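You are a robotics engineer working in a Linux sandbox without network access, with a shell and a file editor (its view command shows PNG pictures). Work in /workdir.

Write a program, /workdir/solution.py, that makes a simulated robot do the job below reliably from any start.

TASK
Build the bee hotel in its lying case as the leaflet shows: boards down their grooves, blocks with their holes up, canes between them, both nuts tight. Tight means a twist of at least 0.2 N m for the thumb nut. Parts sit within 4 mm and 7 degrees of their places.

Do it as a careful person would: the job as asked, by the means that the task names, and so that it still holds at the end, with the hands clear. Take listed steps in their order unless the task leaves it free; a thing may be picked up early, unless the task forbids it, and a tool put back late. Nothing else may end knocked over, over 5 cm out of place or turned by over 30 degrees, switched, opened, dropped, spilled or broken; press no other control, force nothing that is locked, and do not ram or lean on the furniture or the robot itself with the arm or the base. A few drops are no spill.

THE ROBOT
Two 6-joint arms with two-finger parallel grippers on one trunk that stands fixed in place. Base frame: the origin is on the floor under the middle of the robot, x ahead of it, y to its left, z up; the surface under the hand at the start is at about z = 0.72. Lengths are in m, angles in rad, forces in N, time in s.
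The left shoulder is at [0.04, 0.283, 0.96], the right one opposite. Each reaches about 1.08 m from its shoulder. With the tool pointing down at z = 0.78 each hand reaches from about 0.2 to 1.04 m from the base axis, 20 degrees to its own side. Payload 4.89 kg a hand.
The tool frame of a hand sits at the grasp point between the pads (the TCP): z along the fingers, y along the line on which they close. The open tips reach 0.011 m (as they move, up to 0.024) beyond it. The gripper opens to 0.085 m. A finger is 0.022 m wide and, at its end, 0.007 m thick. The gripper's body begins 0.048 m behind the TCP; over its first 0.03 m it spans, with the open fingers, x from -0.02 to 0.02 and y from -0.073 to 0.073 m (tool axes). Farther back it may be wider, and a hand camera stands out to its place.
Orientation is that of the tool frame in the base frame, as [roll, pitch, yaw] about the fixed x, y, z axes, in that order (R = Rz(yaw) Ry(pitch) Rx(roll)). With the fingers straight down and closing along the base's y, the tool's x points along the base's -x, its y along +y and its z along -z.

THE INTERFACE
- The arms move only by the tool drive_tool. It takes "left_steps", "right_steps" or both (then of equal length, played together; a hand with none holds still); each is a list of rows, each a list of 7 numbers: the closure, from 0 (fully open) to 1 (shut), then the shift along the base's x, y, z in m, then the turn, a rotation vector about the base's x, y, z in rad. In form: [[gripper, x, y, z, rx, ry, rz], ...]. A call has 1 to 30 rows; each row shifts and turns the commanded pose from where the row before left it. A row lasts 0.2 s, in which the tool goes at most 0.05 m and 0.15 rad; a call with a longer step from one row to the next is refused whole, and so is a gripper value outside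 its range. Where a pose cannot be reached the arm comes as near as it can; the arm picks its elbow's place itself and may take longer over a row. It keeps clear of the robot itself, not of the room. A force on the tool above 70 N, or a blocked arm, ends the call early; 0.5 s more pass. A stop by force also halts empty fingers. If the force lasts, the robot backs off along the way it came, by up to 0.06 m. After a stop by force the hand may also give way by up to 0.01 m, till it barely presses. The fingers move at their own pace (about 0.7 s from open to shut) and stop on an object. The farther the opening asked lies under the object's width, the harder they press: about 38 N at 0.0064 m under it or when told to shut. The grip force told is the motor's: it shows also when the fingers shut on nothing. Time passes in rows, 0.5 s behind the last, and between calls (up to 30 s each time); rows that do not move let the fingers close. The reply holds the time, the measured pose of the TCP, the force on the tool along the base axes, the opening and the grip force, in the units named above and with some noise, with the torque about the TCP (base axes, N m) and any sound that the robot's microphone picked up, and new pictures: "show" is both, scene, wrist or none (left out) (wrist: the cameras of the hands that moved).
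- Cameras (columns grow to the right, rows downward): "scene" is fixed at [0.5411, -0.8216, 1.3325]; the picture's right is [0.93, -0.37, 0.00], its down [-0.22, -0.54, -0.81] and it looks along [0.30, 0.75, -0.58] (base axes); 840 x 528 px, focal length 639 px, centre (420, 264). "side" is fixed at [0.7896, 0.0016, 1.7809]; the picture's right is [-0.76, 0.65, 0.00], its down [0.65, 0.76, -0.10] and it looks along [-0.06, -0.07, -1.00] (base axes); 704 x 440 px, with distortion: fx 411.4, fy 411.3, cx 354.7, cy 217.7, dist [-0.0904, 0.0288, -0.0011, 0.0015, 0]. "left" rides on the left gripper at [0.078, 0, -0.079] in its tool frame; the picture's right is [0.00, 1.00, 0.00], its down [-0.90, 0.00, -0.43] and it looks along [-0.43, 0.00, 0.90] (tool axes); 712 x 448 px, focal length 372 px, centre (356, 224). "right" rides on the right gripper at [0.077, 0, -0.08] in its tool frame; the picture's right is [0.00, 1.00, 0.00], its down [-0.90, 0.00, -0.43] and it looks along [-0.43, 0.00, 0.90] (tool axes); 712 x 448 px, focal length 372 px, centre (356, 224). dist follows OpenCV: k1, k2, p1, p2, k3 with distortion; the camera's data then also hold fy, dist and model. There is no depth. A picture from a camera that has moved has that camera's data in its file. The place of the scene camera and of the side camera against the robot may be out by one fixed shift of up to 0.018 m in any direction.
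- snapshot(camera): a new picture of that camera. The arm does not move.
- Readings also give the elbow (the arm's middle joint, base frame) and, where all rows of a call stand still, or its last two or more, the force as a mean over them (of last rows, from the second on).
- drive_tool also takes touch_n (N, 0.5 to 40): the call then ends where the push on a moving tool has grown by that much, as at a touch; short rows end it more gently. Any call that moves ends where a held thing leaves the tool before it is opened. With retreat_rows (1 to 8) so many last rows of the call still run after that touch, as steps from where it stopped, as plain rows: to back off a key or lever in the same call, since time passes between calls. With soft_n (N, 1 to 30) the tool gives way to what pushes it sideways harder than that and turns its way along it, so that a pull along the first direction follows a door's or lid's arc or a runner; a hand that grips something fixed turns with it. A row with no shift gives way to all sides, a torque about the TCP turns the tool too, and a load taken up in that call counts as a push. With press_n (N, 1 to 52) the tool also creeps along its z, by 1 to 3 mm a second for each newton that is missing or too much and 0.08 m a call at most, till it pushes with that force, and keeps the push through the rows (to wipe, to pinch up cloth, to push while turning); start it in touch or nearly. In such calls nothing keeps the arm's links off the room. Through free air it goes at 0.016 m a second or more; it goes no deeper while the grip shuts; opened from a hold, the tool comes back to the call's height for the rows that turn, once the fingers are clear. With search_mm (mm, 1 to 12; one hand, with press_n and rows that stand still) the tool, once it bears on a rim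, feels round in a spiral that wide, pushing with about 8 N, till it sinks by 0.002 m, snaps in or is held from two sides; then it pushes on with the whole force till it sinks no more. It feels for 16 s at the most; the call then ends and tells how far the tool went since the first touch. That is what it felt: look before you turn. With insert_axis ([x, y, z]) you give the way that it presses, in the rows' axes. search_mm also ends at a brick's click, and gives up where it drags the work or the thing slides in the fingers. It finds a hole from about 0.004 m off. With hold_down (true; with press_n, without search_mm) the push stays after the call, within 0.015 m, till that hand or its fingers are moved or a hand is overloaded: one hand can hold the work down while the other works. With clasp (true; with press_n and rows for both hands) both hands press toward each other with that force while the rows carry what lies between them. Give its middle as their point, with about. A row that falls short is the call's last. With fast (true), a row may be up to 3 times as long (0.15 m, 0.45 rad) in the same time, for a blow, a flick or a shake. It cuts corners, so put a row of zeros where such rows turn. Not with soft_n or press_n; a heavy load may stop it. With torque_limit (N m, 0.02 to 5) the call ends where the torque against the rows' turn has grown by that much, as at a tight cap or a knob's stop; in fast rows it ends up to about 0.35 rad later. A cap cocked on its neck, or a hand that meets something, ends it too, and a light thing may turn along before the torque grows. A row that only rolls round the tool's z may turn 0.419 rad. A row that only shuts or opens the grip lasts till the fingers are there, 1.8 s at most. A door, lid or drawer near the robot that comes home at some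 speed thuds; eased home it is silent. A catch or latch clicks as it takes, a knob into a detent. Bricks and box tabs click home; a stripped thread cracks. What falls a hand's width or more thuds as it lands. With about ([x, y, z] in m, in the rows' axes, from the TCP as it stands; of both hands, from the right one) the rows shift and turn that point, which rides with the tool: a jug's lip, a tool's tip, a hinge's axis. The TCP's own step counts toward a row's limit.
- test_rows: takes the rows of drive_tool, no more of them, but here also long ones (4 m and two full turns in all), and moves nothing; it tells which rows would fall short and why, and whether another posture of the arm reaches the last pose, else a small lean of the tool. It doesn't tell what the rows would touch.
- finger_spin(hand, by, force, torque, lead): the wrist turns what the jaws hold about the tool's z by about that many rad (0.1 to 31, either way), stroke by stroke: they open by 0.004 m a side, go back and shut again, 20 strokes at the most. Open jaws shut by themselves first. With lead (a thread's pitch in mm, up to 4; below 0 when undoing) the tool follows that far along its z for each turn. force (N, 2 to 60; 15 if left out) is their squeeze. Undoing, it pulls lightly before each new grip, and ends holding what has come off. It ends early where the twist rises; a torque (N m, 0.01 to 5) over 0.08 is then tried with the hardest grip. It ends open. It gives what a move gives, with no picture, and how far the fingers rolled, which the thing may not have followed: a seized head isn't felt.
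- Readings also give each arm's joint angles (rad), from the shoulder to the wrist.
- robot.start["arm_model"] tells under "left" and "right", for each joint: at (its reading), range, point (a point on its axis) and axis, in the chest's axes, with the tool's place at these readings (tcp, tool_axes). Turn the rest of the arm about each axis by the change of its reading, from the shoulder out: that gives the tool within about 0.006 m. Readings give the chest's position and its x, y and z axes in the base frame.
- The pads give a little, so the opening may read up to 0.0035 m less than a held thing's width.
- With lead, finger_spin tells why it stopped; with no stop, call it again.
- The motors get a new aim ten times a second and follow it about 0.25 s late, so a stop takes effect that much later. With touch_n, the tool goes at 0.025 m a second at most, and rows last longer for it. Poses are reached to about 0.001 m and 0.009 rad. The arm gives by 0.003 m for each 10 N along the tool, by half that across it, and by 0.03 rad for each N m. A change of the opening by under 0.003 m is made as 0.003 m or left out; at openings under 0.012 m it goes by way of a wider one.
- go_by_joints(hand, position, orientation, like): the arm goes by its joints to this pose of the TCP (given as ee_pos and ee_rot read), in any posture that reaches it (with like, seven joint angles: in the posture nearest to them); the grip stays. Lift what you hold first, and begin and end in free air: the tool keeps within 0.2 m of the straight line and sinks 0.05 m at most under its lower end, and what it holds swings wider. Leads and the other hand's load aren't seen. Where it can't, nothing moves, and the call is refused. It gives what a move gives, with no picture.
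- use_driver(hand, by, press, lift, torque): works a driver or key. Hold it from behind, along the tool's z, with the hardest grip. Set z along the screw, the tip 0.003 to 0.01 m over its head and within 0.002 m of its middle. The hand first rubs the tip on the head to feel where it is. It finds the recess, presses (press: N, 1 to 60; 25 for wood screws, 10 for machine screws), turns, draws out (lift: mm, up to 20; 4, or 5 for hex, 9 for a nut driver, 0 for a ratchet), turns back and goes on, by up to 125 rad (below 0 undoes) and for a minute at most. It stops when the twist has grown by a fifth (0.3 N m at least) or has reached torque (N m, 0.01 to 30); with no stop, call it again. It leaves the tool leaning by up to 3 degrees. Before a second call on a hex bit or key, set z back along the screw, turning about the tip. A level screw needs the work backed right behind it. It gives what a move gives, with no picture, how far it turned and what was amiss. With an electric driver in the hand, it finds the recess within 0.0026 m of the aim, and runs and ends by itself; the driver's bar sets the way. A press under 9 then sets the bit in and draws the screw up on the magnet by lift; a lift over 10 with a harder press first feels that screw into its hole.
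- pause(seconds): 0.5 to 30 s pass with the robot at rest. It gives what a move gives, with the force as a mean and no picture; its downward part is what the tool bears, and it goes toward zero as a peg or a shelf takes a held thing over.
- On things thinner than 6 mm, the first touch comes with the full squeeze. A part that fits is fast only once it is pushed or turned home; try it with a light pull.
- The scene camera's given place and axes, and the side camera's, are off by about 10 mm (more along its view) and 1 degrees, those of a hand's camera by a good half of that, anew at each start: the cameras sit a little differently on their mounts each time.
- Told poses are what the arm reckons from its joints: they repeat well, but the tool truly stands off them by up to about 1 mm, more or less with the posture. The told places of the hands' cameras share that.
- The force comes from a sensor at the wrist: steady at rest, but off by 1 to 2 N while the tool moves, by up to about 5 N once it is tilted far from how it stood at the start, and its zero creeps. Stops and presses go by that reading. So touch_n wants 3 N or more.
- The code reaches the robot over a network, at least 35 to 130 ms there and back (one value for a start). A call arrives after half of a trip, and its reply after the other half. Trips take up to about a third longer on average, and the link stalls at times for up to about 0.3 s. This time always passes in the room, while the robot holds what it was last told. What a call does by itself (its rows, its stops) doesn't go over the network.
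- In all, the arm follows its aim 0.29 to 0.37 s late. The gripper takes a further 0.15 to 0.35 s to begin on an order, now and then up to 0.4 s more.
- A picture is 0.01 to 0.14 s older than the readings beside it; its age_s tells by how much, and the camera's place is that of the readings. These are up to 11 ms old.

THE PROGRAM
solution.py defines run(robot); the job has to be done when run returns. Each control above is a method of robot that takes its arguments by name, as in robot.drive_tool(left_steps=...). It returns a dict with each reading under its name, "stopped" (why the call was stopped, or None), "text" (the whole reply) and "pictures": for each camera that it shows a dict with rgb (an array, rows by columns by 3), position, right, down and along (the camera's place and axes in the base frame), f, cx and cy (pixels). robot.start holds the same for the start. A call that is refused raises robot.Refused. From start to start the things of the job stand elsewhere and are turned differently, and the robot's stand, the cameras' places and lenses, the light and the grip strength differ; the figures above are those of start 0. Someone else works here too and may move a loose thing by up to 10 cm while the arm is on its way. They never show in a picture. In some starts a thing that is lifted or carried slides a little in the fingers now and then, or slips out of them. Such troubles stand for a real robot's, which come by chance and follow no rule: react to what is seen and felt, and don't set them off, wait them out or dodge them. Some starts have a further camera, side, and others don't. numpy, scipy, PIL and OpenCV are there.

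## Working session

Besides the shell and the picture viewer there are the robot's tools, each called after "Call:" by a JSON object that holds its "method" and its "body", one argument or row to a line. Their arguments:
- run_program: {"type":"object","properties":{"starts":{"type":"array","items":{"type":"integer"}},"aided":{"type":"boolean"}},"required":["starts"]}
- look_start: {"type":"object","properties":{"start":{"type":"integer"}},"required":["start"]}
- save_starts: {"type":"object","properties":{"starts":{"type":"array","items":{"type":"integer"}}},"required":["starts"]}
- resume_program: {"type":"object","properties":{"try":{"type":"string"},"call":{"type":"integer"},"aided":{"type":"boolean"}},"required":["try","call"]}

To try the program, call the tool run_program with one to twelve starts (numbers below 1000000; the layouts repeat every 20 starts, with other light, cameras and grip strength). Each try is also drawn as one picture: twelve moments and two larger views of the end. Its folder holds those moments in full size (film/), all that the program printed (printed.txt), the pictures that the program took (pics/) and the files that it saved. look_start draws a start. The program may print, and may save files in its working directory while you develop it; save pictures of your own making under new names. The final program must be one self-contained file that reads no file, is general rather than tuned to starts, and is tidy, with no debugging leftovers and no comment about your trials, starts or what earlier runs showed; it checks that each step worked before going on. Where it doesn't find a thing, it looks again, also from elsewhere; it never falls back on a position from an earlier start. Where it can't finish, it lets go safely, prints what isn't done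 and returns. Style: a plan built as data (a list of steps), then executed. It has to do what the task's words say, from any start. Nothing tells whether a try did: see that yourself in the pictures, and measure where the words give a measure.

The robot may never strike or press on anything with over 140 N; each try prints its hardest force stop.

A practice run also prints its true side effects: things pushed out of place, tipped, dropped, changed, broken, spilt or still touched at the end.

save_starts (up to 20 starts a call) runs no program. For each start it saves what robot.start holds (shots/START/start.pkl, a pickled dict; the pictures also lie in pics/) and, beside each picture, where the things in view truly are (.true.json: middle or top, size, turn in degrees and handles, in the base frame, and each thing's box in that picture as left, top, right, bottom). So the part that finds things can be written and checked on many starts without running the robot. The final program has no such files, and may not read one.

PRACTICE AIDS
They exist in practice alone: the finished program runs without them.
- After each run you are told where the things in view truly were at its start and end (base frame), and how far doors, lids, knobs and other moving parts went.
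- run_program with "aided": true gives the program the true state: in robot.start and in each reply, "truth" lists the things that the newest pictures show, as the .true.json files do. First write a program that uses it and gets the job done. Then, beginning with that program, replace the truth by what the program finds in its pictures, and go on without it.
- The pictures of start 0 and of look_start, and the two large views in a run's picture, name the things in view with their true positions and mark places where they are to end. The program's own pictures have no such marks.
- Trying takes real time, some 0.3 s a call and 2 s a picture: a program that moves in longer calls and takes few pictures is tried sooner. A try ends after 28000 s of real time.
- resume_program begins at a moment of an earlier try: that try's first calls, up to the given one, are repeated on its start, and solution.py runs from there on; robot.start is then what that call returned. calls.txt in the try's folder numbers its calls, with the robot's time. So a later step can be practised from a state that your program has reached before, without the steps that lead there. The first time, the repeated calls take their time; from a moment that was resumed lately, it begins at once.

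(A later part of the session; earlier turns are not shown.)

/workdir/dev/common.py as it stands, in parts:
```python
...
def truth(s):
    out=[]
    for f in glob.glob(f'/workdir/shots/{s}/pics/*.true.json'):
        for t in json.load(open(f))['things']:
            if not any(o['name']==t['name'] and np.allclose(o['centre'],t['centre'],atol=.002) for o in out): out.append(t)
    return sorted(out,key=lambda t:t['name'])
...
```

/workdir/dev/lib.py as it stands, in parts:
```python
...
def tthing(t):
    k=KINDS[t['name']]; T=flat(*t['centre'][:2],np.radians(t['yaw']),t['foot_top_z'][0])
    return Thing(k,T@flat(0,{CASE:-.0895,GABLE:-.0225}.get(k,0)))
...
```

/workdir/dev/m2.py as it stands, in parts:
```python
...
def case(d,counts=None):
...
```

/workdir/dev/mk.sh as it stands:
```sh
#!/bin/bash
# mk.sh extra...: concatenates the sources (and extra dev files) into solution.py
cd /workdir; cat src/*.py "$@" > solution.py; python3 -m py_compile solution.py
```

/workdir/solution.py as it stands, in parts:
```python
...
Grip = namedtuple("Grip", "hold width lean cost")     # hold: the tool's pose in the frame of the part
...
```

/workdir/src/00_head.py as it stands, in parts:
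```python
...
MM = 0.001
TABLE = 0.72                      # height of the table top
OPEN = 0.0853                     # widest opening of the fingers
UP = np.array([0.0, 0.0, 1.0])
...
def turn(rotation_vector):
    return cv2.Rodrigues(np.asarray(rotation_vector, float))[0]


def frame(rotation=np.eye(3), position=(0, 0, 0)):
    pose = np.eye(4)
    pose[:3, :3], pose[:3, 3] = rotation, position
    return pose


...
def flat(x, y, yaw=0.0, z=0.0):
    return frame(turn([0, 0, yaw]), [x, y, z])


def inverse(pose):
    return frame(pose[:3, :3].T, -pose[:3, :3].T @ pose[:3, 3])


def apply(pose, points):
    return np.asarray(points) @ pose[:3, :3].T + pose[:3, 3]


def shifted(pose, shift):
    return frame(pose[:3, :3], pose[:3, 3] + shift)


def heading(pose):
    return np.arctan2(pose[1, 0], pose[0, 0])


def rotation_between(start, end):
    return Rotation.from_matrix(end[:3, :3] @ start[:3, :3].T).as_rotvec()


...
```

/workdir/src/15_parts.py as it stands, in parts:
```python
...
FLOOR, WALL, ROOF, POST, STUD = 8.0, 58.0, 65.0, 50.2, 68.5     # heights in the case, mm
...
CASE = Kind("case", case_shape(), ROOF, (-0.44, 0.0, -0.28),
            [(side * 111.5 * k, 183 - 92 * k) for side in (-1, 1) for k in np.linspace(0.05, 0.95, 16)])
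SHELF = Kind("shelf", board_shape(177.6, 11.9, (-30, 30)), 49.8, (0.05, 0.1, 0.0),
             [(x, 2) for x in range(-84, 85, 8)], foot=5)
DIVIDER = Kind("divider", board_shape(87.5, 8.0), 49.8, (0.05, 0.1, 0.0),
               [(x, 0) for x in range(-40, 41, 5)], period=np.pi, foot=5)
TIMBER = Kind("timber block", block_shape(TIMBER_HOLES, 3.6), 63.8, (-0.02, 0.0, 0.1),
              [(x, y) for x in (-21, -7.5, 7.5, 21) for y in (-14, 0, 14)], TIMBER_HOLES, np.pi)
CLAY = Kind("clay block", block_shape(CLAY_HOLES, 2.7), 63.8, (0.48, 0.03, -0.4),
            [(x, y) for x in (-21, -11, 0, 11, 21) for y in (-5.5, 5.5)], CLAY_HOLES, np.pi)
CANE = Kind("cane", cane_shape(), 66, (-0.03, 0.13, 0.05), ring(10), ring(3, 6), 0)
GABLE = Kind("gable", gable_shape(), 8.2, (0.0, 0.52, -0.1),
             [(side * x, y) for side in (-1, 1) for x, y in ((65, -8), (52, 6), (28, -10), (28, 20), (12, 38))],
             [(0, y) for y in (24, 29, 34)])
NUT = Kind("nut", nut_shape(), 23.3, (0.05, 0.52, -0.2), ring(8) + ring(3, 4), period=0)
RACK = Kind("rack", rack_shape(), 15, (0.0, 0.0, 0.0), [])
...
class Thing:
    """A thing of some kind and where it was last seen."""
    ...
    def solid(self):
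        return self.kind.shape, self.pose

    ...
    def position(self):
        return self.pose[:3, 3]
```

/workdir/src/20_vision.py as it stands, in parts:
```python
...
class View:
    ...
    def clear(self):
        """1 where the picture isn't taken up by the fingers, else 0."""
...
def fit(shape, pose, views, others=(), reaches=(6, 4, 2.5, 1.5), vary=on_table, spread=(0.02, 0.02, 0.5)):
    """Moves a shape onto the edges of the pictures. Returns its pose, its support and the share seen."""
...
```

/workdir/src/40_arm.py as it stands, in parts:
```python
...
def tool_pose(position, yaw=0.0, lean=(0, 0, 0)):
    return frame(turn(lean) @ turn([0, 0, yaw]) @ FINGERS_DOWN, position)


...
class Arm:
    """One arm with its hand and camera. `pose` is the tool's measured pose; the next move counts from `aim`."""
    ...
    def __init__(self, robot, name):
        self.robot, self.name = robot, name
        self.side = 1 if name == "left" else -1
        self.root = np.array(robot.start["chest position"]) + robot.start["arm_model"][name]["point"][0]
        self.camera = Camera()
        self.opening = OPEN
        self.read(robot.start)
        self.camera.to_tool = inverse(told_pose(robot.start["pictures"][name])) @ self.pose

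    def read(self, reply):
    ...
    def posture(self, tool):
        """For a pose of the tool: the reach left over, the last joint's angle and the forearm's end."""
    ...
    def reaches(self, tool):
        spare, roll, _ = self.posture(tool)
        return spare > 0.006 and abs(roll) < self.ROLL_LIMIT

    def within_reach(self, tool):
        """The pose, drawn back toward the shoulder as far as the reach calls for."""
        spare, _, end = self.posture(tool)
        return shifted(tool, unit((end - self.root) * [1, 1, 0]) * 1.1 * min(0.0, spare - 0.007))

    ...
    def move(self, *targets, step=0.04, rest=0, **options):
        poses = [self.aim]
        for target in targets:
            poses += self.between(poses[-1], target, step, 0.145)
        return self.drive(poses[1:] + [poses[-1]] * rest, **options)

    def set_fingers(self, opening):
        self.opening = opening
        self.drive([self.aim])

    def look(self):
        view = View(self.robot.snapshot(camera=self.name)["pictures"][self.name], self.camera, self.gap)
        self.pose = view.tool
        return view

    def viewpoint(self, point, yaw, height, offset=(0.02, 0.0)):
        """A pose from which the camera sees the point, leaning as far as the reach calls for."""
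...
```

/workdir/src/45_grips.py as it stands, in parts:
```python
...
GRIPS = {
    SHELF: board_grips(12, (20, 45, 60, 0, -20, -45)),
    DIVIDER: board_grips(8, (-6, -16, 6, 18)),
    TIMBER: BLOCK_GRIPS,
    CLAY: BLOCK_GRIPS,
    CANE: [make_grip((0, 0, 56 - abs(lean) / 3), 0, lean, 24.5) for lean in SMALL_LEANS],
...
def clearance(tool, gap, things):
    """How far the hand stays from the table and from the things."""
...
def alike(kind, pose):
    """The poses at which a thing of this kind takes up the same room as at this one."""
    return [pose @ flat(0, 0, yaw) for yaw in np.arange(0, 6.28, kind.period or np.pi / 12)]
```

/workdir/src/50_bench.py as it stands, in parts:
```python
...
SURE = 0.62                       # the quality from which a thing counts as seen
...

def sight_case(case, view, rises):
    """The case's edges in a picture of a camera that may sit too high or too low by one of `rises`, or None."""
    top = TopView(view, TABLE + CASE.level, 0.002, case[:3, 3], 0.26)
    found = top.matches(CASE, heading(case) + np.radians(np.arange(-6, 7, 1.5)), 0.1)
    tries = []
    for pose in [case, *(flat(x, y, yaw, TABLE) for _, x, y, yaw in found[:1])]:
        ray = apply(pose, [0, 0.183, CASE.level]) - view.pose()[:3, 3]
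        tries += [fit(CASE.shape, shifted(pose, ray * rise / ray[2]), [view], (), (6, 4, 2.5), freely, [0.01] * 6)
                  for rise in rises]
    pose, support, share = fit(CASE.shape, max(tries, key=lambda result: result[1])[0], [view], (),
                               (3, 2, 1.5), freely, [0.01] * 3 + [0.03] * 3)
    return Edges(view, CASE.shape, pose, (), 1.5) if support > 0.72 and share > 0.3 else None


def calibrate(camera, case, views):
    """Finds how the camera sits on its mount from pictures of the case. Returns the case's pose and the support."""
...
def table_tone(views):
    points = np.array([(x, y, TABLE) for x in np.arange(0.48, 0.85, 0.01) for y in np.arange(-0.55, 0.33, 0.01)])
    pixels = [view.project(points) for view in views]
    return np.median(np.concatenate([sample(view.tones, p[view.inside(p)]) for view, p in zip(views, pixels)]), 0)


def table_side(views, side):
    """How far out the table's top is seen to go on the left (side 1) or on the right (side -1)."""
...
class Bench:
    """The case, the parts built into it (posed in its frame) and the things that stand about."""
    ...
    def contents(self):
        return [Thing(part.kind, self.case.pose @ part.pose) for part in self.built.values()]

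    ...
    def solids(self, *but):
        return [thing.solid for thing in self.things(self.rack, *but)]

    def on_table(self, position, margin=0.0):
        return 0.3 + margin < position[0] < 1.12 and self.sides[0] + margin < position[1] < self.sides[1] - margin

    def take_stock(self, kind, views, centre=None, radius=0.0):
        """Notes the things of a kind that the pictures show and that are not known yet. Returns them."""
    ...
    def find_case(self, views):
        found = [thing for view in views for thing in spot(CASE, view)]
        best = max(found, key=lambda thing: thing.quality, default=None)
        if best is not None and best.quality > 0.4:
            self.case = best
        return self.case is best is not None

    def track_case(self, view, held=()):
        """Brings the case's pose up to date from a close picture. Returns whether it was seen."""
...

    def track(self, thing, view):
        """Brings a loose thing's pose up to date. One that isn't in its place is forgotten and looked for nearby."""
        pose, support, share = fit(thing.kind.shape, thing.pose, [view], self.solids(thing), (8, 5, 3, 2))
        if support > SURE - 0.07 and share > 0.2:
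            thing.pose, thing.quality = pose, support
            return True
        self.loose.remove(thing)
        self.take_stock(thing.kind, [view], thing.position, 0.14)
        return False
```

```bash
cd /workdir; sed -i 's/self.between(poses\[-1\], target, step, 0.145)/self.between(poses[-1], target, step, 0.135)/' src/40_arm.py
cat > src/55_choice.py <<'E'
# ------------------------------------------------------------------------------------------------
# Choosing the arm, the grip and the way round
# ------------------------------------------------------------------------------------------------
PARKING = {"left": (0.38, 0.27, 1.0), "right": (0.45, -0.45, 1.0)}
Choice = namedtuple("Choice", "cost arm thing grip pick place")
NO_CHOICE = Choice(np.inf, *[None] * 5)


def raised(pose, height):
    return shifted(pose, height * UP)


def first(option):
    return option[0]


class Chooser:
    """Weighs the ways to take a thing and to put it somewhere. A way that won't do costs infinitely much."""

    def __init__(self, arms, bench):
        self.arms, self.bench = arms, bench

    def effort(self, arm, tool, lift):
        """How awkward a pose is for an arm, with the way up from it."""
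        cost = 0.0
        for pose in tool, raised(tool, lift):
            spare, roll, forearm = arm.posture(pose)
            if not arm.reaches(pose) or arm.side * (forearm[1] - self.bench.sides[arm.side > 0]) > 0.045:
                return np.inf
            cost += 0.02 * roll ** 2 + max(0.0, 0.02 - spare) * 10
        across = arm.side * (tool[1, 3] - PARKING["right" if arm.side > 0 else "left"][1])
        return cost if across > 0.15 else np.inf

    def best_pick(self, arm, thing, grip, others):
        """The cost of taking a thing from among the others, and the one of its like poses that the grip goes with."""
        options = [(np.inf, None)]
        for pose in alike(thing.kind, thing.pose):
            tool = pose @ grip.hold
            cost = self.effort(arm, tool, 0.025)
            if cost < np.inf:
                room = clearance(tool, grip.width + 0.016, others)
                options.append((cost + max(0.0, 0.012 - room) * 60 if room > 0.002 else np.inf, pose))
        return min(options, key=first)

    def drop_height(self, kind, tool, grip):
        """How far above its seat a part has to be let go for the fingers to stay clear."""
        things = [self.bench.case, *self.bench.contents()]
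        for height in np.arange(0, 0.0131 if kind is CANE else 0.001, 0.001):
            if min(clearance(raised(tool, height), grip.width + more, things) for more in (0, 0.006)) > 0.0008:
                return height
        return np.inf

    def best_place(self, arm, kind, grip, seat):
        options = [(np.inf, None)]
        for pose in alike(kind, seat):
            tool = self.bench.case.pose @ pose @ grip.hold
            cost = self.effort(arm, tool, self.bench.carry_height() - TABLE - pose[2, 3])
            if cost < np.inf:
                options.append((cost + 50 * self.drop_height(kind, tool, grip), pose))
        return min(options, key=first)

    def to_seat(self, step, things, but=()):
        """The easiest way to take one of the things to the step's seat. Things on the left are used up first."""
        best = NO_CHOICE
        for grip in sorted(filter(step.suits, GRIPS[step.kind]), key=lambda grip: grip.cost):
            for arm in self.arms:
                if grip.cost - 1 > best.cost:
                    return best
                place_cost, place = self.best_place(arm, step.kind, grip, step.seat)
                for thing in things if place_cost < np.inf else ():
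                    pick_cost, pick = self.best_pick(arm, thing, grip, self.bench.things(thing, *but))
                    cost = grip.cost + place_cost + pick_cost - 2 * thing.position[1]
                    if cost < best.cost:
                        best = Choice(cost, arm, thing, grip, pick, place)
        return best

    def to_lift(self, things):
        """The easiest way to take up one of the things."""
        best = NO_CHOICE
        for thing in things:
            for grip in sorted(GRIPS[thing.kind], key=lambda grip: grip.cost):
                for arm in self.arms if grip.cost < best.cost else ():
                    cost, pick = self.best_pick(arm, thing, grip, self.bench.things(thing))
                    if grip.cost + cost < best.cost:
                        best = Choice(grip.cost + cost, arm, thing, grip, pick, None)
        return best

    def free_place(self, arm, kind, grip, step=None):
        """A pose on the bare table at which this arm can put a part down, and from which the step can be done."""
        others, options = self.bench.things(), []
        for x in np.arange(0.5, 0.81, 0.03):
            for y in np.arange(-0.42, 0.28, 0.03):
                point = np.array([(x, y, TABLE + 0.004)])
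                room = min(thing.kind.shape.distance(apply(inverse(thing.pose), point))[0] for thing in others)
                cost = np.hypot(x - 0.6, y - 0.03 * arm.side) + 8 * max(0.0, kind.radius + 0.06 - room)
                if room > kind.radius + 0.012:
                    options.append((cost, x, y))
        for _, x, y in sorted(options)[:25]:
            poses = [flat(x, y, yaw, TABLE) for yaw in np.arange(0, 6.28, np.pi / 6)]
            ways = sorted(((self.effort(arm, pose @ grip.hold, 0.09), pose) for pose in poses
                           if clearance(pose @ grip.hold, grip.width + 0.016, others) > 0.006), key=first)
            for cost, pose in ways[:6]:
                if cost < np.inf and (step is None or self.to_seat(step, [Thing(kind, pose)]).cost < np.inf):
                    return pose
        return None

    def rack_motion(self, step, handle):
        """A small shift and turn of the rack, by the board `handle`, after which the step can be done."""
        bench, boards = self.bench, self.bench.in_rack()
        toward = -np.sign(bench.rack.pose[0, 1]) * bench.rack.pose[:3, 1]
        middle = apply(bench.rack.pose, (0, -0.024, 0))
        best, others = (np.inf, None), bench.things(bench.rack, *boards)
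        for distance in 0.0, 0.012, 0.024, 0.036:
            for angle in 0.0, -0.12, 0.12, -0.24, 0.24, -0.36, 0.36:
                motion = frame(turn(angle * UP), middle + distance * toward) @ frame(position=-middle)
                room = footprint_gap(Thing(RACK, motion @ bench.rack.pose), others)
                if room > 0.003 and handle.arm.reaches(motion @ handle.pick @ handle.grip.hold):
                    moved = [Thing(board.kind, motion @ board.pose) for board in boards if board.kind is step.kind]
                    cost = self.to_seat(step, moved, [bench.rack, *boards]).cost
                    best = min(best, (cost + 20 * distance + abs(angle) + max(0, 0.012 - room) * 80, motion), key=first)
        return best[1]


E
python - <<'E'
p='/workdir/src/50_bench.py'; s=open(p).read()
s=s.replace('''def sight_case(''','''def footprint_gap(thing, others):
    """About how far the others stand from a thing."""
    corners = [apply(other.pose, solid[2]) for other in others for solid in other.kind.shape.solids]
    points = apply(inverse(thing.pose), np.concatenate(corners))
    points[:, 2] = 4 * MM
    return thing.kind.shape.distance(points).min()


def sight_case(''')
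s=s.replace('''    def on_table(self''','''    def in_rack(self):
        return [thing for thing in self.loose if thing.position[2] > TABLE + 0.003]

    def carry_height(self):
        """The height at which a carried part's foot passes over everything."""
        return max(thing.position[2] + thing.kind.height for thing in self.things()) + 0.012

    def on_table(self''')
a=s.index('    def track(self')
s=s[:a]+'''    def track(self, thing, view):
        """Brings a loose thing's pose up to date. One that isn't in its place is forgotten and looked for nearby."""
        others, spread = self.solids(thing), (0.02, 0.02, 0.5 if thing.kind.period else 1e-4)
        fits = [fit(thing.kind.shape, thing.pose @ flat(x * MM, y * MM), [view], others, (4, 3, 2), spread=spread)
                for x, y in ((0, 0), (0, 2), (0, -2), (0, 4.5), (0, -4.5), (3.5, 0), (-3.5, 0))]
        pose = max(fits, key=lambda result: result[1])[0]
        pose, support, share = fit(thing.kind.shape, pose, [view], others, (5, 3, 2), spread=spread)
        if support > SURE - 0.07 and share > 0.2:
            thing.pose, thing.quality = pose, support
            return True
        self.loose.remove(thing)
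        self.take_stock(thing.kind, [view], thing.position, 0.14)
        return False


'''
open(p,'w').write(s)
E
cat > src/60_build.py <<'E'
# ------------------------------------------------------------------------------------------------
# The work
# ------------------------------------------------------------------------------------------------
LOOKOUTS = {"left": [(0.55, 0.18), (0.78, 0.18)], "right": [(0.55, -0.15), (0.55, -0.45), (0.8, -0.45), (0.78, -0.15)]}
CALIBRATION_VIEWS = [(2.4, 0.1, (0, 0)), (1.3, 0.06, (0.02, 0)), (0, 0.14, (0.05, 0.07)), (0, 0.05, (0.045, 0)),
                     (0, 0.14, (0.05, -0.07)), (-1.3, 0.06, (0.02, 0)), (-2.4, 0.1, (0.02, 0))]
CASE_MIDDLE = (0, 0.09, 0.06)
NUDGES = [(0, 0), (0, 0), (1.3, 0), (-1.3, 0), (0, 1.3), (0, -1.3), (2.6, 0), (-2.6, 0)]     # mm, in the part's frame


class Trouble(Exception):
    """Something did not go as meant; the step is begun anew."""


class Hold:
    """A part in a hand; `in_hand` is its pose in the tool's frame."""

    def __init__(self, arm, kind, grip, in_hand):
        self.arm, self.kind, self.grip, self.in_hand = arm, kind, grip, in_hand

    @property
    def thing(self):
        return Thing(self.kind, self.arm.pose @ self.in_hand)

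    def tool_for(self, pose):
        return pose @ inverse(self.in_hand)


class Builder:
    def __init__(self, robot):
        self.left, self.right = self.arms = Arm(robot, "left"), Arm(robot, "right")
        self.bench = Bench()
        self.chooser = Chooser(self.arms, self.bench)
        self.held = None

    # Moving about ----------------------------------------------------------------------------
    def go(self, arm, *targets, **options):
        if not arm.move(*targets, **options):
            raise Trouble(f"the {arm.name} hand did not get there ({arm.stopped})")

    def park(self, arm):
        parking = tool_pose(PARKING[arm.name])
        if np.linalg.norm(arm.aim[:3, 3] - parking[:3, 3]) > 0.01:
            self.go(arm, parking)

    def rise(self, arm):
        """Lifts the hand straight up, till it and what it holds are above everything."""
        lowest = self.held.thing.position[2] if self.held else arm.pose[2, 3] - 0.03
        height = self.bench.carry_height() - lowest
        if height > 0.002:
            self.go(arm, arm.within_reach(raised(arm.aim, min(height, 0.03))), step=0.008)
        if height > 0.032:
            self.go(arm, arm.within_reach(raised(arm.aim, height - 0.03)), step=0.03)

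    def visit(self, arm, pose):
        """Takes a picture from a pose, the other arm being out of the way."""
        self.park(self.left if arm is self.right else self.right)
        self.go(arm, pose, rest=3)
        return arm.look()

    # Looking ---------------------------------------------------------------------------------
    def scan(self, arm):
        arm.opening = OPEN
        return [self.visit(arm, tool_pose((x, y, 1.0))) for x, y in LOOKOUTS[arm.name]]

    def get_bearings(self):
        """Finds the case, calibrates both cameras on it, and then notes where the parts are."""
        bench, survey = self.bench, []
        for arm in self.right, self.left:
            views = self.scan(arm)
            arm.camera.table_tone = table_tone(views)
            if bench.case is None and not bench.find_case(views):
                raise Trouble("the case is not to be seen")
            middle = apply(bench.case.pose, CASE_MIDDLE)
            close = [self.visit(arm, arm.viewpoint(middle, *how)) for how in CALIBRATION_VIEWS]
            bench.case.pose, support = calibrate(arm.camera, bench.case.pose, close)
            if support < SURE:
                bench.case = None
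                raise Trouble(f"the {arm.name} camera is not calibrated")
            bench.sides[arm is self.left] = table_side(views, arm.side)
            survey += views
        bench.loose = []
        for kind in CLAY, TIMBER, CANE, GABLE, NUT, SHELF, DIVIDER:
            bench.take_stock(kind, survey)
        for shelf in [thing for thing in bench.loose if thing.kind is SHELF][:1]:
            bench.rack = Thing(RACK, shelf.pose)

    def search(self, kind):
        """Looks over the whole table for things of a kind."""
        for arm in self.arms:
            if self.bench.take_stock(kind, self.scan(arm)):
                return
        raise Trouble(f"no {kind.name} is to be seen")

    # Taking and putting down -----------------------------------------------------------------
    def grasp(self, choice):
        """Closes the fingers on a loose thing, after a look from above it and one from between the fingers."""
        arm, thing, grip, bench = choice.arm, choice.thing, choice.grip, self.bench
        thing.pose = choice.pick
        arm.opening = min(OPEN, grip.width + 0.03)
        hover = arm.within_reach(raised(thing.pose @ grip.hold, bench.carry_height() - thing.position[2]))
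        if not bench.track(thing, self.visit(arm, hover)):
            raise Trouble(f"the {thing.kind.name} is not where it was")
        arm.opening = grip.width + 0.016
        self.go(arm, raised(thing.pose @ grip.hold, 0.028), step=0.02, rest=1)
        self.go(arm, thing.pose @ grip.hold, step=0.005, rest=2, touch_n=5)
        for _ in range(3):
            if not bench.track(thing, arm.look()):
                raise Trouble(f"the {thing.kind.name} is not between the fingers")
            error = inverse(arm.pose) @ thing.pose @ grip.hold
            if abs(error[1, 3]) < 0.0007 and abs(error[0, 3]) < 0.002 and abs(heading(error)) < 0.02:
                break
            self.go(arm, raised(thing.pose @ grip.hold, 0.005), thing.pose @ grip.hold, step=0.0025, rest=2)
        arm.set_fingers(max(0.0, grip.width - 0.009))
        if abs(arm.gap - grip.width + 0.0005) > 0.003:
            raise Trouble(f"the fingers did not close on the {thing.kind.name}")
        error = inverse(arm.pose) @ thing.pose @ grip.hold
        slant = rotation_between(np.eye(4), error) * [0, 1, 0]
        self.held = Hold(arm, thing.kind, grip, frame(turn(slant), error[:3, 3] * [1, 0, 1]) @ inverse(grip.hold))
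        bench.loose.remove(thing)

    def let_go(self):
        arm, width, self.held = self.held.arm, self.held.grip.width, None
        arm.set_fingers(width + 0.006)
        self.rise(arm)

    def set_down(self, step=None):
        """Stands the held part on a free place of the table."""
        held, arm = self.held, self.held.arm
        pose = self.chooser.free_place(arm, held.kind, held.grip, step)
        if pose is None:
            raise Trouble(f"there is no room to put the {held.kind.name} down")
        self.go(arm, held.tool_for(raised(pose, self.bench.carry_height() - TABLE)))
        self.go(arm, held.tool_for(raised(pose, 0.012)), step=0.005, rest=1, touch_n=5)
        arm.move(held.tool_for(raised(pose, -0.006)), step=0.0012, touch_n=3)
        self.bench.loose.append(Thing(held.kind, pose))
        self.let_go()

    def draw_rack(self, step):
        """Draws the rack a little nearer by one of its boards."""
        bench = self.bench
        handle = self.chooser.to_lift([board for board in bench.in_rack() if board.kind is not step.kind])
        motion = None if handle.arm is None else self.chooser.rack_motion(step, handle)
        if motion is None:
            raise Trouble(f"the {step.label} is out of reach")
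        self.grasp(handle)
        arm = handle.arm
        start = arm.aim
        arm.move(raised(start, 0.002), raised(motion @ start, 0.002), motion @ start, step=0.003, touch_n=12)
        motion = arm.pose @ inverse(start)
        bench.loose.append(handle.thing)
        for thing in bench.rack, *bench.in_rack():
            moved = motion @ thing.pose
            thing.pose = flat(*moved[:2, 3], heading(moved), thing.position[2])
        self.let_go()

    def fetch(self, step):
        """Takes up a part for a step; one that no hand can take all the way is first brought nearer."""
        for _ in range(3):
            things = [thing for thing in self.bench.loose if thing.kind is step.kind]
            if not things:
                self.search(step.kind)
                continue
            choice = self.chooser.to_seat(step, things)
            if choice.arm is not None:
                self.grasp(choice)
                self.feel_out(False)
                self.rise(choice.arm)
                return choice.place
            relay = self.chooser.to_lift(things)
            if relay.arm is None:
                self.draw_rack(step)
            else:
                self.grasp(relay)
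                self.rise(relay.arm)
                self.set_down(step)
        raise Trouble(f"no hand can bring the {step.label} to its place")

    # Building in -----------------------------------------------------------------------------
    def feel_out(self, case=True):
        """Measures in one picture how the held part sits in the fingers and where the case is."""
        held, view = self.held, self.held.arm.look()
        if case and not self.bench.track_case(view, [held.thing]):
            raise Trouble("the case is not to be seen")

    def insert(self, step, seat):
        held, arm, bench = self.held, self.held.arm, self.bench

        def goal(level, nudge=(0, 0)):
            """The tool's pose with the part's foot at a level of the case, in mm."""
            return held.tool_for(bench.case.pose @ seat @ flat(*np.multiply(nudge, MM), z=level * MM - seat[2, 3]))

        def level():
            return (inverse(bench.case.pose) @ held.thing.pose)[2, 3] / MM

        def lower(nudge):
            for rim in step.rims:
                if level() > rim + 6 and not arm.move(goal(rim + 4, nudge), step=0.004, touch_n=8):
                    return False
                if not arm.move(goal(max(rim - 4, bottom + 1), nudge), step=0.0015, touch_n=5):
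                    return False
            if level() > bottom + 6:
                arm.move(goal(bottom + 4), step=0.004, touch_n=12)
            for force in 5, 12:
                arm.move(goal(bottom - 3 * (drop == 0)), step=0.0015, touch_n=force)
                if level() < bottom + 1.5:
                    return True
            return False

        self.go(arm, goal((bench.carry_height() - TABLE) / MM), rest=3)
        self.feel_out()
        drop = self.chooser.drop_height(step.kind, bench.case.pose @ seat @ held.grip.hold, held.grip)
        bottom = (seat[2, 3] + drop) / MM
        for nudge in NUDGES:
            self.go(arm, goal(step.rims[0] + 13, nudge), step=0.006)
            self.go(arm, goal(step.rims[0] + 6, nudge), step=0.0025, rest=3)
            self.feel_out()
            if step.kind is NUT:
                return self.screw(step, seat, goal)
            if lower(nudge):
                bench.built[step.label] = Thing(step.kind, seat)
                self.let_go()
                return
            self.go(arm, raised(arm.aim, max(0.004, (step.rims[0] + 4 - level()) * MM)), step=0.006)
        raise Trouble(f"the {step.label} does not go in")

    def screw(self, step, seat, goal):
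        raise SystemExit

    def recover(self):
        """Puts down what is held and brings the hands above the work."""
        if self.held:
            self.rise(self.held.arm)
            self.set_down()
        for arm in self.arms:
            if arm.pose[2, 3] - 0.03 < self.bench.carry_height():
                arm.set_fingers(min(OPEN, arm.gap + 0.006))
                self.rise(arm)

    def build_in(self, step):
        self.insert(step, self.fetch(step))


E
cat > src/90_plan.py <<'E'
# ------------------------------------------------------------------------------------------------
# The plan
# ------------------------------------------------------------------------------------------------
# seat: the part's pose in the case; rims: the levels (mm) of the edges that its foot has to get past;
# suits: which grips will do
Step = namedtuple("Step", "label kind seat rims suits")
ATTEMPTS = 5


def seat_at(x, y, z, yaw=0.0):
    return flat(x * MM, y * MM, yaw, z * MM)


def any_grip(grip):
    return True


def upright(grip):
    return grip.lean == 0


def across(grip):
    return grip.lean == 0 and grip.width > 0.045


PLAN = [
    Step("shelf", SHELF, seat_at(0, 85, FLOOR), [WALL], any_grip),
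    Step("left divider", DIVIDER, seat_at(-30, 39.5, FLOOR, np.pi / 2), [WALL], any_grip),
    Step("right divider", DIVIDER, seat_at(30, 39.5, FLOOR, np.pi / 2), [WALL], any_grip),
    Step("lower timber block", TIMBER, seat_at(-59.5, 19.6, FLOOR), [WALL], across),
    Step("upper timber block", TIMBER, seat_at(59.5, 59.1, FLOOR), [WALL], across),
    Step("upper clay block", CLAY, seat_at(-59.5, 59.1, FLOOR), [72, WALL], across),
    Step("lower clay block", CLAY, seat_at(59.5, 19.8, FLOOR), [72, WALL], across),
    Step("first cane", CANE, seat_at(-12.8, 13.2, FLOOR), [WALL], upright),
    Step("second cane", CANE, seat_at(-12.8, 65.8, FLOOR), [WALL], upright),
    Step("third cane", CANE, seat_at(12.8, 13.2, FLOOR), [74, WALL], upright),
    Step("fourth cane", CANE, seat_at(12.8, 65.8, FLOOR), [74, WALL], upright),
    Step("fifth cane", CANE, seat_at(-12.8, 39.5, FLOOR), [74, WALL], upright),
    Step("sixth cane", CANE, seat_at(12.8, 39.5, FLOOR), [74, WALL], upright),
    Step("gable", GABLE, seat_at(0, 110, POST), [STUD, WALL], upright),
    Step("left nut", NUT, seat_at(-42, 110, POST + 8), [STUD], upright),
    Step("right nut", NUT, seat_at(42, 110, POST + 8), [STUD], upright),
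]


def run(robot):
    builder = Builder(robot)
    builder.get_bearings()
    for step in PLAN:
        for attempt in range(ATTEMPTS):
            try:
                builder.recover()
                builder.build_in(step)
                break
            except Trouble as trouble:
                print(f"{step.label}: {trouble}")
        else:
            return
E
cat > dev/t2.py <<'E'
from lib import *
import sys
class R: pass
def world(s):
    r=R(); r.start=start(s); r.start.setdefault('stopped',None); B=Builder(r); tr=[tthing(t) for t in truth(s)]; b=B.bench
    b.case=[t for t in tr if t.kind is CASE][0]; b.loose=[t for t in tr if t.kind is not CASE]; b.sides=[-.62,.4]
    b.rack=Thing(RACK,[t for t in tr if t.kind is SHELF][0].pose); return B
if __name__=='__main__':
  for s in (map(int,sys.argv[1:]) if sys.argv[1:] else range(20)):
    B=world(s); b=B.bench; C=B.chooser; out=[]; t0=time.time()
    for step in PLAN:
        for k in range(3):
            th=[t for t in b.loose if t.kind is step.kind]
            if not th: break
            c=C.to_seat(step,th)
            if c.arm:
                b.loose.remove(c.thing); b.built[step.label]=Thing(step.kind,c.place)
                if c.grip.lean: out.append(f'{step.kind.name[:4]}:{c.arm.name[0]}{np.degrees(c.grip.lean):.0f}')
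                break
            c=C.to_lift(th)
            if c.arm:
                b.loose.remove(c.thing); p=C.free_place(c.arm,step.kind,c.grip,step); out.append(f'{step.kind.name[:4]}:RELAY{c.arm.name[0]}{np.degrees(c.grip.lean):.0f}'+(str(p[:2,3].round(2)) if p is not None else 'NONE'))
                if p is not None: b.loose.append(Thing(step.kind,p))
            else:
                h=C.to_lift([x for x in b.in_rack() if x.kind is not step.kind]); m=C.rack_motion(step,h) if h.arm else None
                if m is None: out.append(f'{step.label} STUCK {h.arm}'); break
                mid=apply(b.rack.pose,(0,-.024,0)); out.append(f'DRAG{np.linalg.norm(apply(m,mid)-mid)*1e3:.0f}/{np.degrees(heading(m)):.0f}')
                for t in [b.rack,*b.in_rack()]: t.pose=m@t.pose
    print(s,' '.join(out),f'{time.time()-t0:.0f}s',flush=True)
E
cd dev; (python t2.py 0 1 2 3 4 5 6 7 8 9 > /tmp/a.txt 2>&1 & python t2.py 10 11 12 13 14 15 16 17 18 19 > /tmp/b.txt 2>&1; wait); cat /tmp/a.txt /tmp/b.txt
```

```text
0 shel:l10 clay:RELAYr16[ 0.56 -0.06] 5s
1 DRAG12/21 shel:l15 divi:l20 nut:RELAYl0[0.59 0.03] 9s
2 nut:RELAYl0[0.59 0.03] 5s
3 nut:RELAYl8[0.59 0.06] 6s
4 shel:l5 divi:l5 5s
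5 nut:RELAYl8[0.56 0.03] 5s
6  5s
7 shel:l5 nut:RELAYl0[0.59 0.03] 5s
8 clay:RELAYr8[ 0.56 -0.03] 5s
9  5s
10 nut:RELAYl16[0.53 0.03] 5s
11 nut:RELAYl8[0.59 0.03] 5s
12 nut:RELAYl16[0.59 0.06] 5s
13 DRAG0/14 shel:l10 divi:l10 clay:RELAYr8[ 0.59 -0.03] cane:RELAYl0[0.59 0.03] nut:RELAYl0[0.59 0.03] 8s
14 shel:RELAYl10[ 0.5 -0. ] divi:l5 nut:RELAYl0[0.59 0.03] 6s
15  4s
16 nut:RELAYl8[0.59 0.03] 5s
17 shel:l15 nut:RELAYl0[0.59 0.03] 4s
18  5s
19  5s
```

```bash
cd /workdir; cat > dev/trace.py <<'E'


# ---- development trace
import pickle, time, traceback, sys
_LOG = open('log.txt', 'w'); _PICS = []; _S = {'calls': 0, 't': 0.0, 'b': None, 'states': []}
def _w(*a):
    print(f"[{_S['calls']:4d} {_S['t']:6.1f}]", *a, file=_LOG, flush=True)
def _f(v, k=1000, n=1): return '(' + ' '.join(f'{x*k:.{n}f}' for x in v) + ')'
def _p(T): return _f(T[:3, 3]) + _f(Rotation.from_matrix(T[:3, :3]).as_rotvec(), 1000, 0)
def _more(rep): return ' / '.join(l for l in rep['text'].split('\n') if l and not l.startswith(('left_', 'right_', 'chest', 't:')) and 'joints allow' not in l).replace('the force on the tool changed by as much as was asked', 'TOUCH').replace("; the commanded pose now lies on the row's line, as far along as the tool got", '')
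class _Robot:
    def __init__(s, r): s._r = r; s.start = r.start; s.Refused = r.Refused
    def __getattr__(s, n):
        def call(**k):
            _S['calls'] += 1
            rep = getattr(s._r, n)(**k); _S['t'] = rep.get('t', _S['t']); _S['truth'] = rep.get('truth') or _S.get('truth'); _S['rep'] = rep
            if n not in ('drive_tool', 'snapshot'):
                h = k.get('hand', 'right'); _w(n, k, _f(rep[h + '_ee_pos']), 'F', _f(rep[h + '_force'], 1), 'M', _f(rep[h + '_wrist_torque'], 1, 2), 'g', rep[h + '_finger_gap'], 'j6', rep[h + '_joint angles'][-1], '|', _more(rep))
            elif n == 'drive_tool': _S['more'] = _more(rep)[:260]
            return rep
        return call
_drive = Arm.drive
def _drive2(s, poses, **o):
    ok = _drive(s, poses, **o); b = _S['b']; e = ''
    if b.held is not None and b.bench.case is not None: e = 'part ' + _p(inverse(b.bench.case.pose) @ b.held.thing.pose)
    _w(f'  {s.name[0]} n{len(poses)}', ' '.join(f'{k[:2]}{v}' for k, v in o.items()), _f(s.pose[:3, 3]), 'e', _f(s.pose[:3, 3] - poses[-1][:3, 3]), _f(rotation_between(poses[-1], s.pose), 1000, 0), 'F', _f(s.force, 1), 'Mz', f'{s.torque[2]:.2f}', f'g{s.gap*1e3:.1f}/{s.squeeze:.0f}', e, _S.get('more', ''))
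    return ok
Arm.drive = _drive2
def _state(b):
    T = lambda t: t and (t.kind.name, t.pose)
    return dict(call=_S['calls'], case=b.bench.case and b.bench.case.pose, rack=b.bench.rack and b.bench.rack.pose, sides=b.bench.sides, loose=[T(t) for t in b.bench.loose], built={k: T(t) for k, t in b.bench.built.items()},
                held=b.held and (b.held.kind.name, b.held.in_hand, b.held.arm.name, tuple(b.held.grip)), cams={a.name: (a.camera.mount.copy(), a.camera.table_tone, a.camera.to_tool, a.opening) for a in b.arms})
_look = Arm.look
def _look2(s):
    v = _look(s); b = _S['b']
    _PICS.append(dict(_state(b), hand=s.name, tool=s.pose, gap=s.gap, truth=_S.get('truth'), mount=s.camera.mount.copy(), tone=s.camera.table_tone, by=sys._getframe(1).f_code.co_name))
    _w('  look', s.name); return v
Arm.look = _look2
def _wrap(cls, name, say):
    if not hasattr(cls, name): return
    f = getattr(cls, name)
    def g(s, *a, **k):
        t0 = time.process_time()
        try: r = f(s, *a, **k)
        except Trouble as e:
            if not getattr(e, 'told', 0): _w('TROUBLE', name, e); e.told = 1; _S.setdefault('troubles', []).append(_S['calls'])
            raise
        m = say(s, r, *a)
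        if m: _w(name, m, f'cpu {time.process_time()-t0:.1f}')
        return r
    setattr(cls, name, g)
_wrap(Builder, 'get_bearings', lambda s, r: f'sides {_f(s.bench.sides)} mounts {_f(s.left.camera.mount)} {_f(s.right.camera.mount)} ' + ' '.join(f'{t.kind.name}{_f(t.position[:2],1000,0)}{t.quality:.2f}' for t in s.bench.loose))
_wrap(Builder, 'fetch', lambda s, r, step: f'==== {step.label}: {s.held.arm.name} lean {np.degrees(s.held.grip.lean):.0f}')
_wrap(Builder, 'feel_out', lambda s, r, *a: f'hand {_p(s.held.in_hand @ s.held.grip.hold)} case q{s.bench.case.quality:.2f} {_p(s.bench.case.pose)} part {_p(inverse(s.bench.case.pose) @ s.held.thing.pose)}')
_wrap(Bench, 'track', lambda s, r, t, v: f'{t.kind.name} {r} q{t.quality:.2f} {_p(t.pose)}')
_wrap(Bench, 'take_stock', lambda s, r, k, *a: f'{k.name} ' + ' '.join(f'{_f(t.position,1000,0)}{t.quality:.2f}' for t in r))
for _n in ('set_down', 'draw_rack', 'search'): _wrap(Builder, _n, lambda *a: 'done')
for _n in ('grasp', 'insert', 'build_in', 'recover'): _wrap(Builder, _n, lambda *a: '')
_init = Builder.__init__
def _init2(s, *a): _S['b'] = s; _init(s, *a)
Builder.__init__ = _init2
def _restore(b, m):
    K = {k.name: k for k in globals().values() if isinstance(k, Kind)}; n = b.bench; T = lambda t: Thing(K[t[0]], t[1])
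    n.case, n.rack, n.sides, n.loose, n.built = Thing(CASE, m['case']), Thing(RACK, m['rack']), m['sides'], [T(t) for t in m['loose']], {k: T(t) for k, t in m['built'].items()}
    for a in b.arms: a.camera.mount, a.camera.table_tone, a.camera.to_tool, a.opening = m['cams'][a.name]
    if m['held']: b.held = Hold(getattr(b, m['held'][2]), K[m['held'][0]], Grip(*m['held'][3]), m['held'][1])
    _S['calls'] = m['call']
_run = run
def run(robot):
    try: _run(_Robot(robot))
    except SystemExit: pass
    except Exception: _w(traceback.format_exc()); print(traceback.format_exc()[-600:])
    pickle.dump(_PICS, open('views.pkl', 'wb')); print('troubles', _S.get('troubles'))
E
sed -i 's/        self.camera.to_tool = inverse(told_pose(robot.start\["pictures"\]\[name\])) @ self.pose/        if name in robot.start["pictures"]:\n            self.camera.to_tool = inverse(told_pose(robot.start["pictures"][name])) @ self.pose/' src/40_arm.py
dev/mk.sh dev/trace.py; python -c "import ast;ast.parse(open('solution.py').read())"
```

```text
(no output)
```

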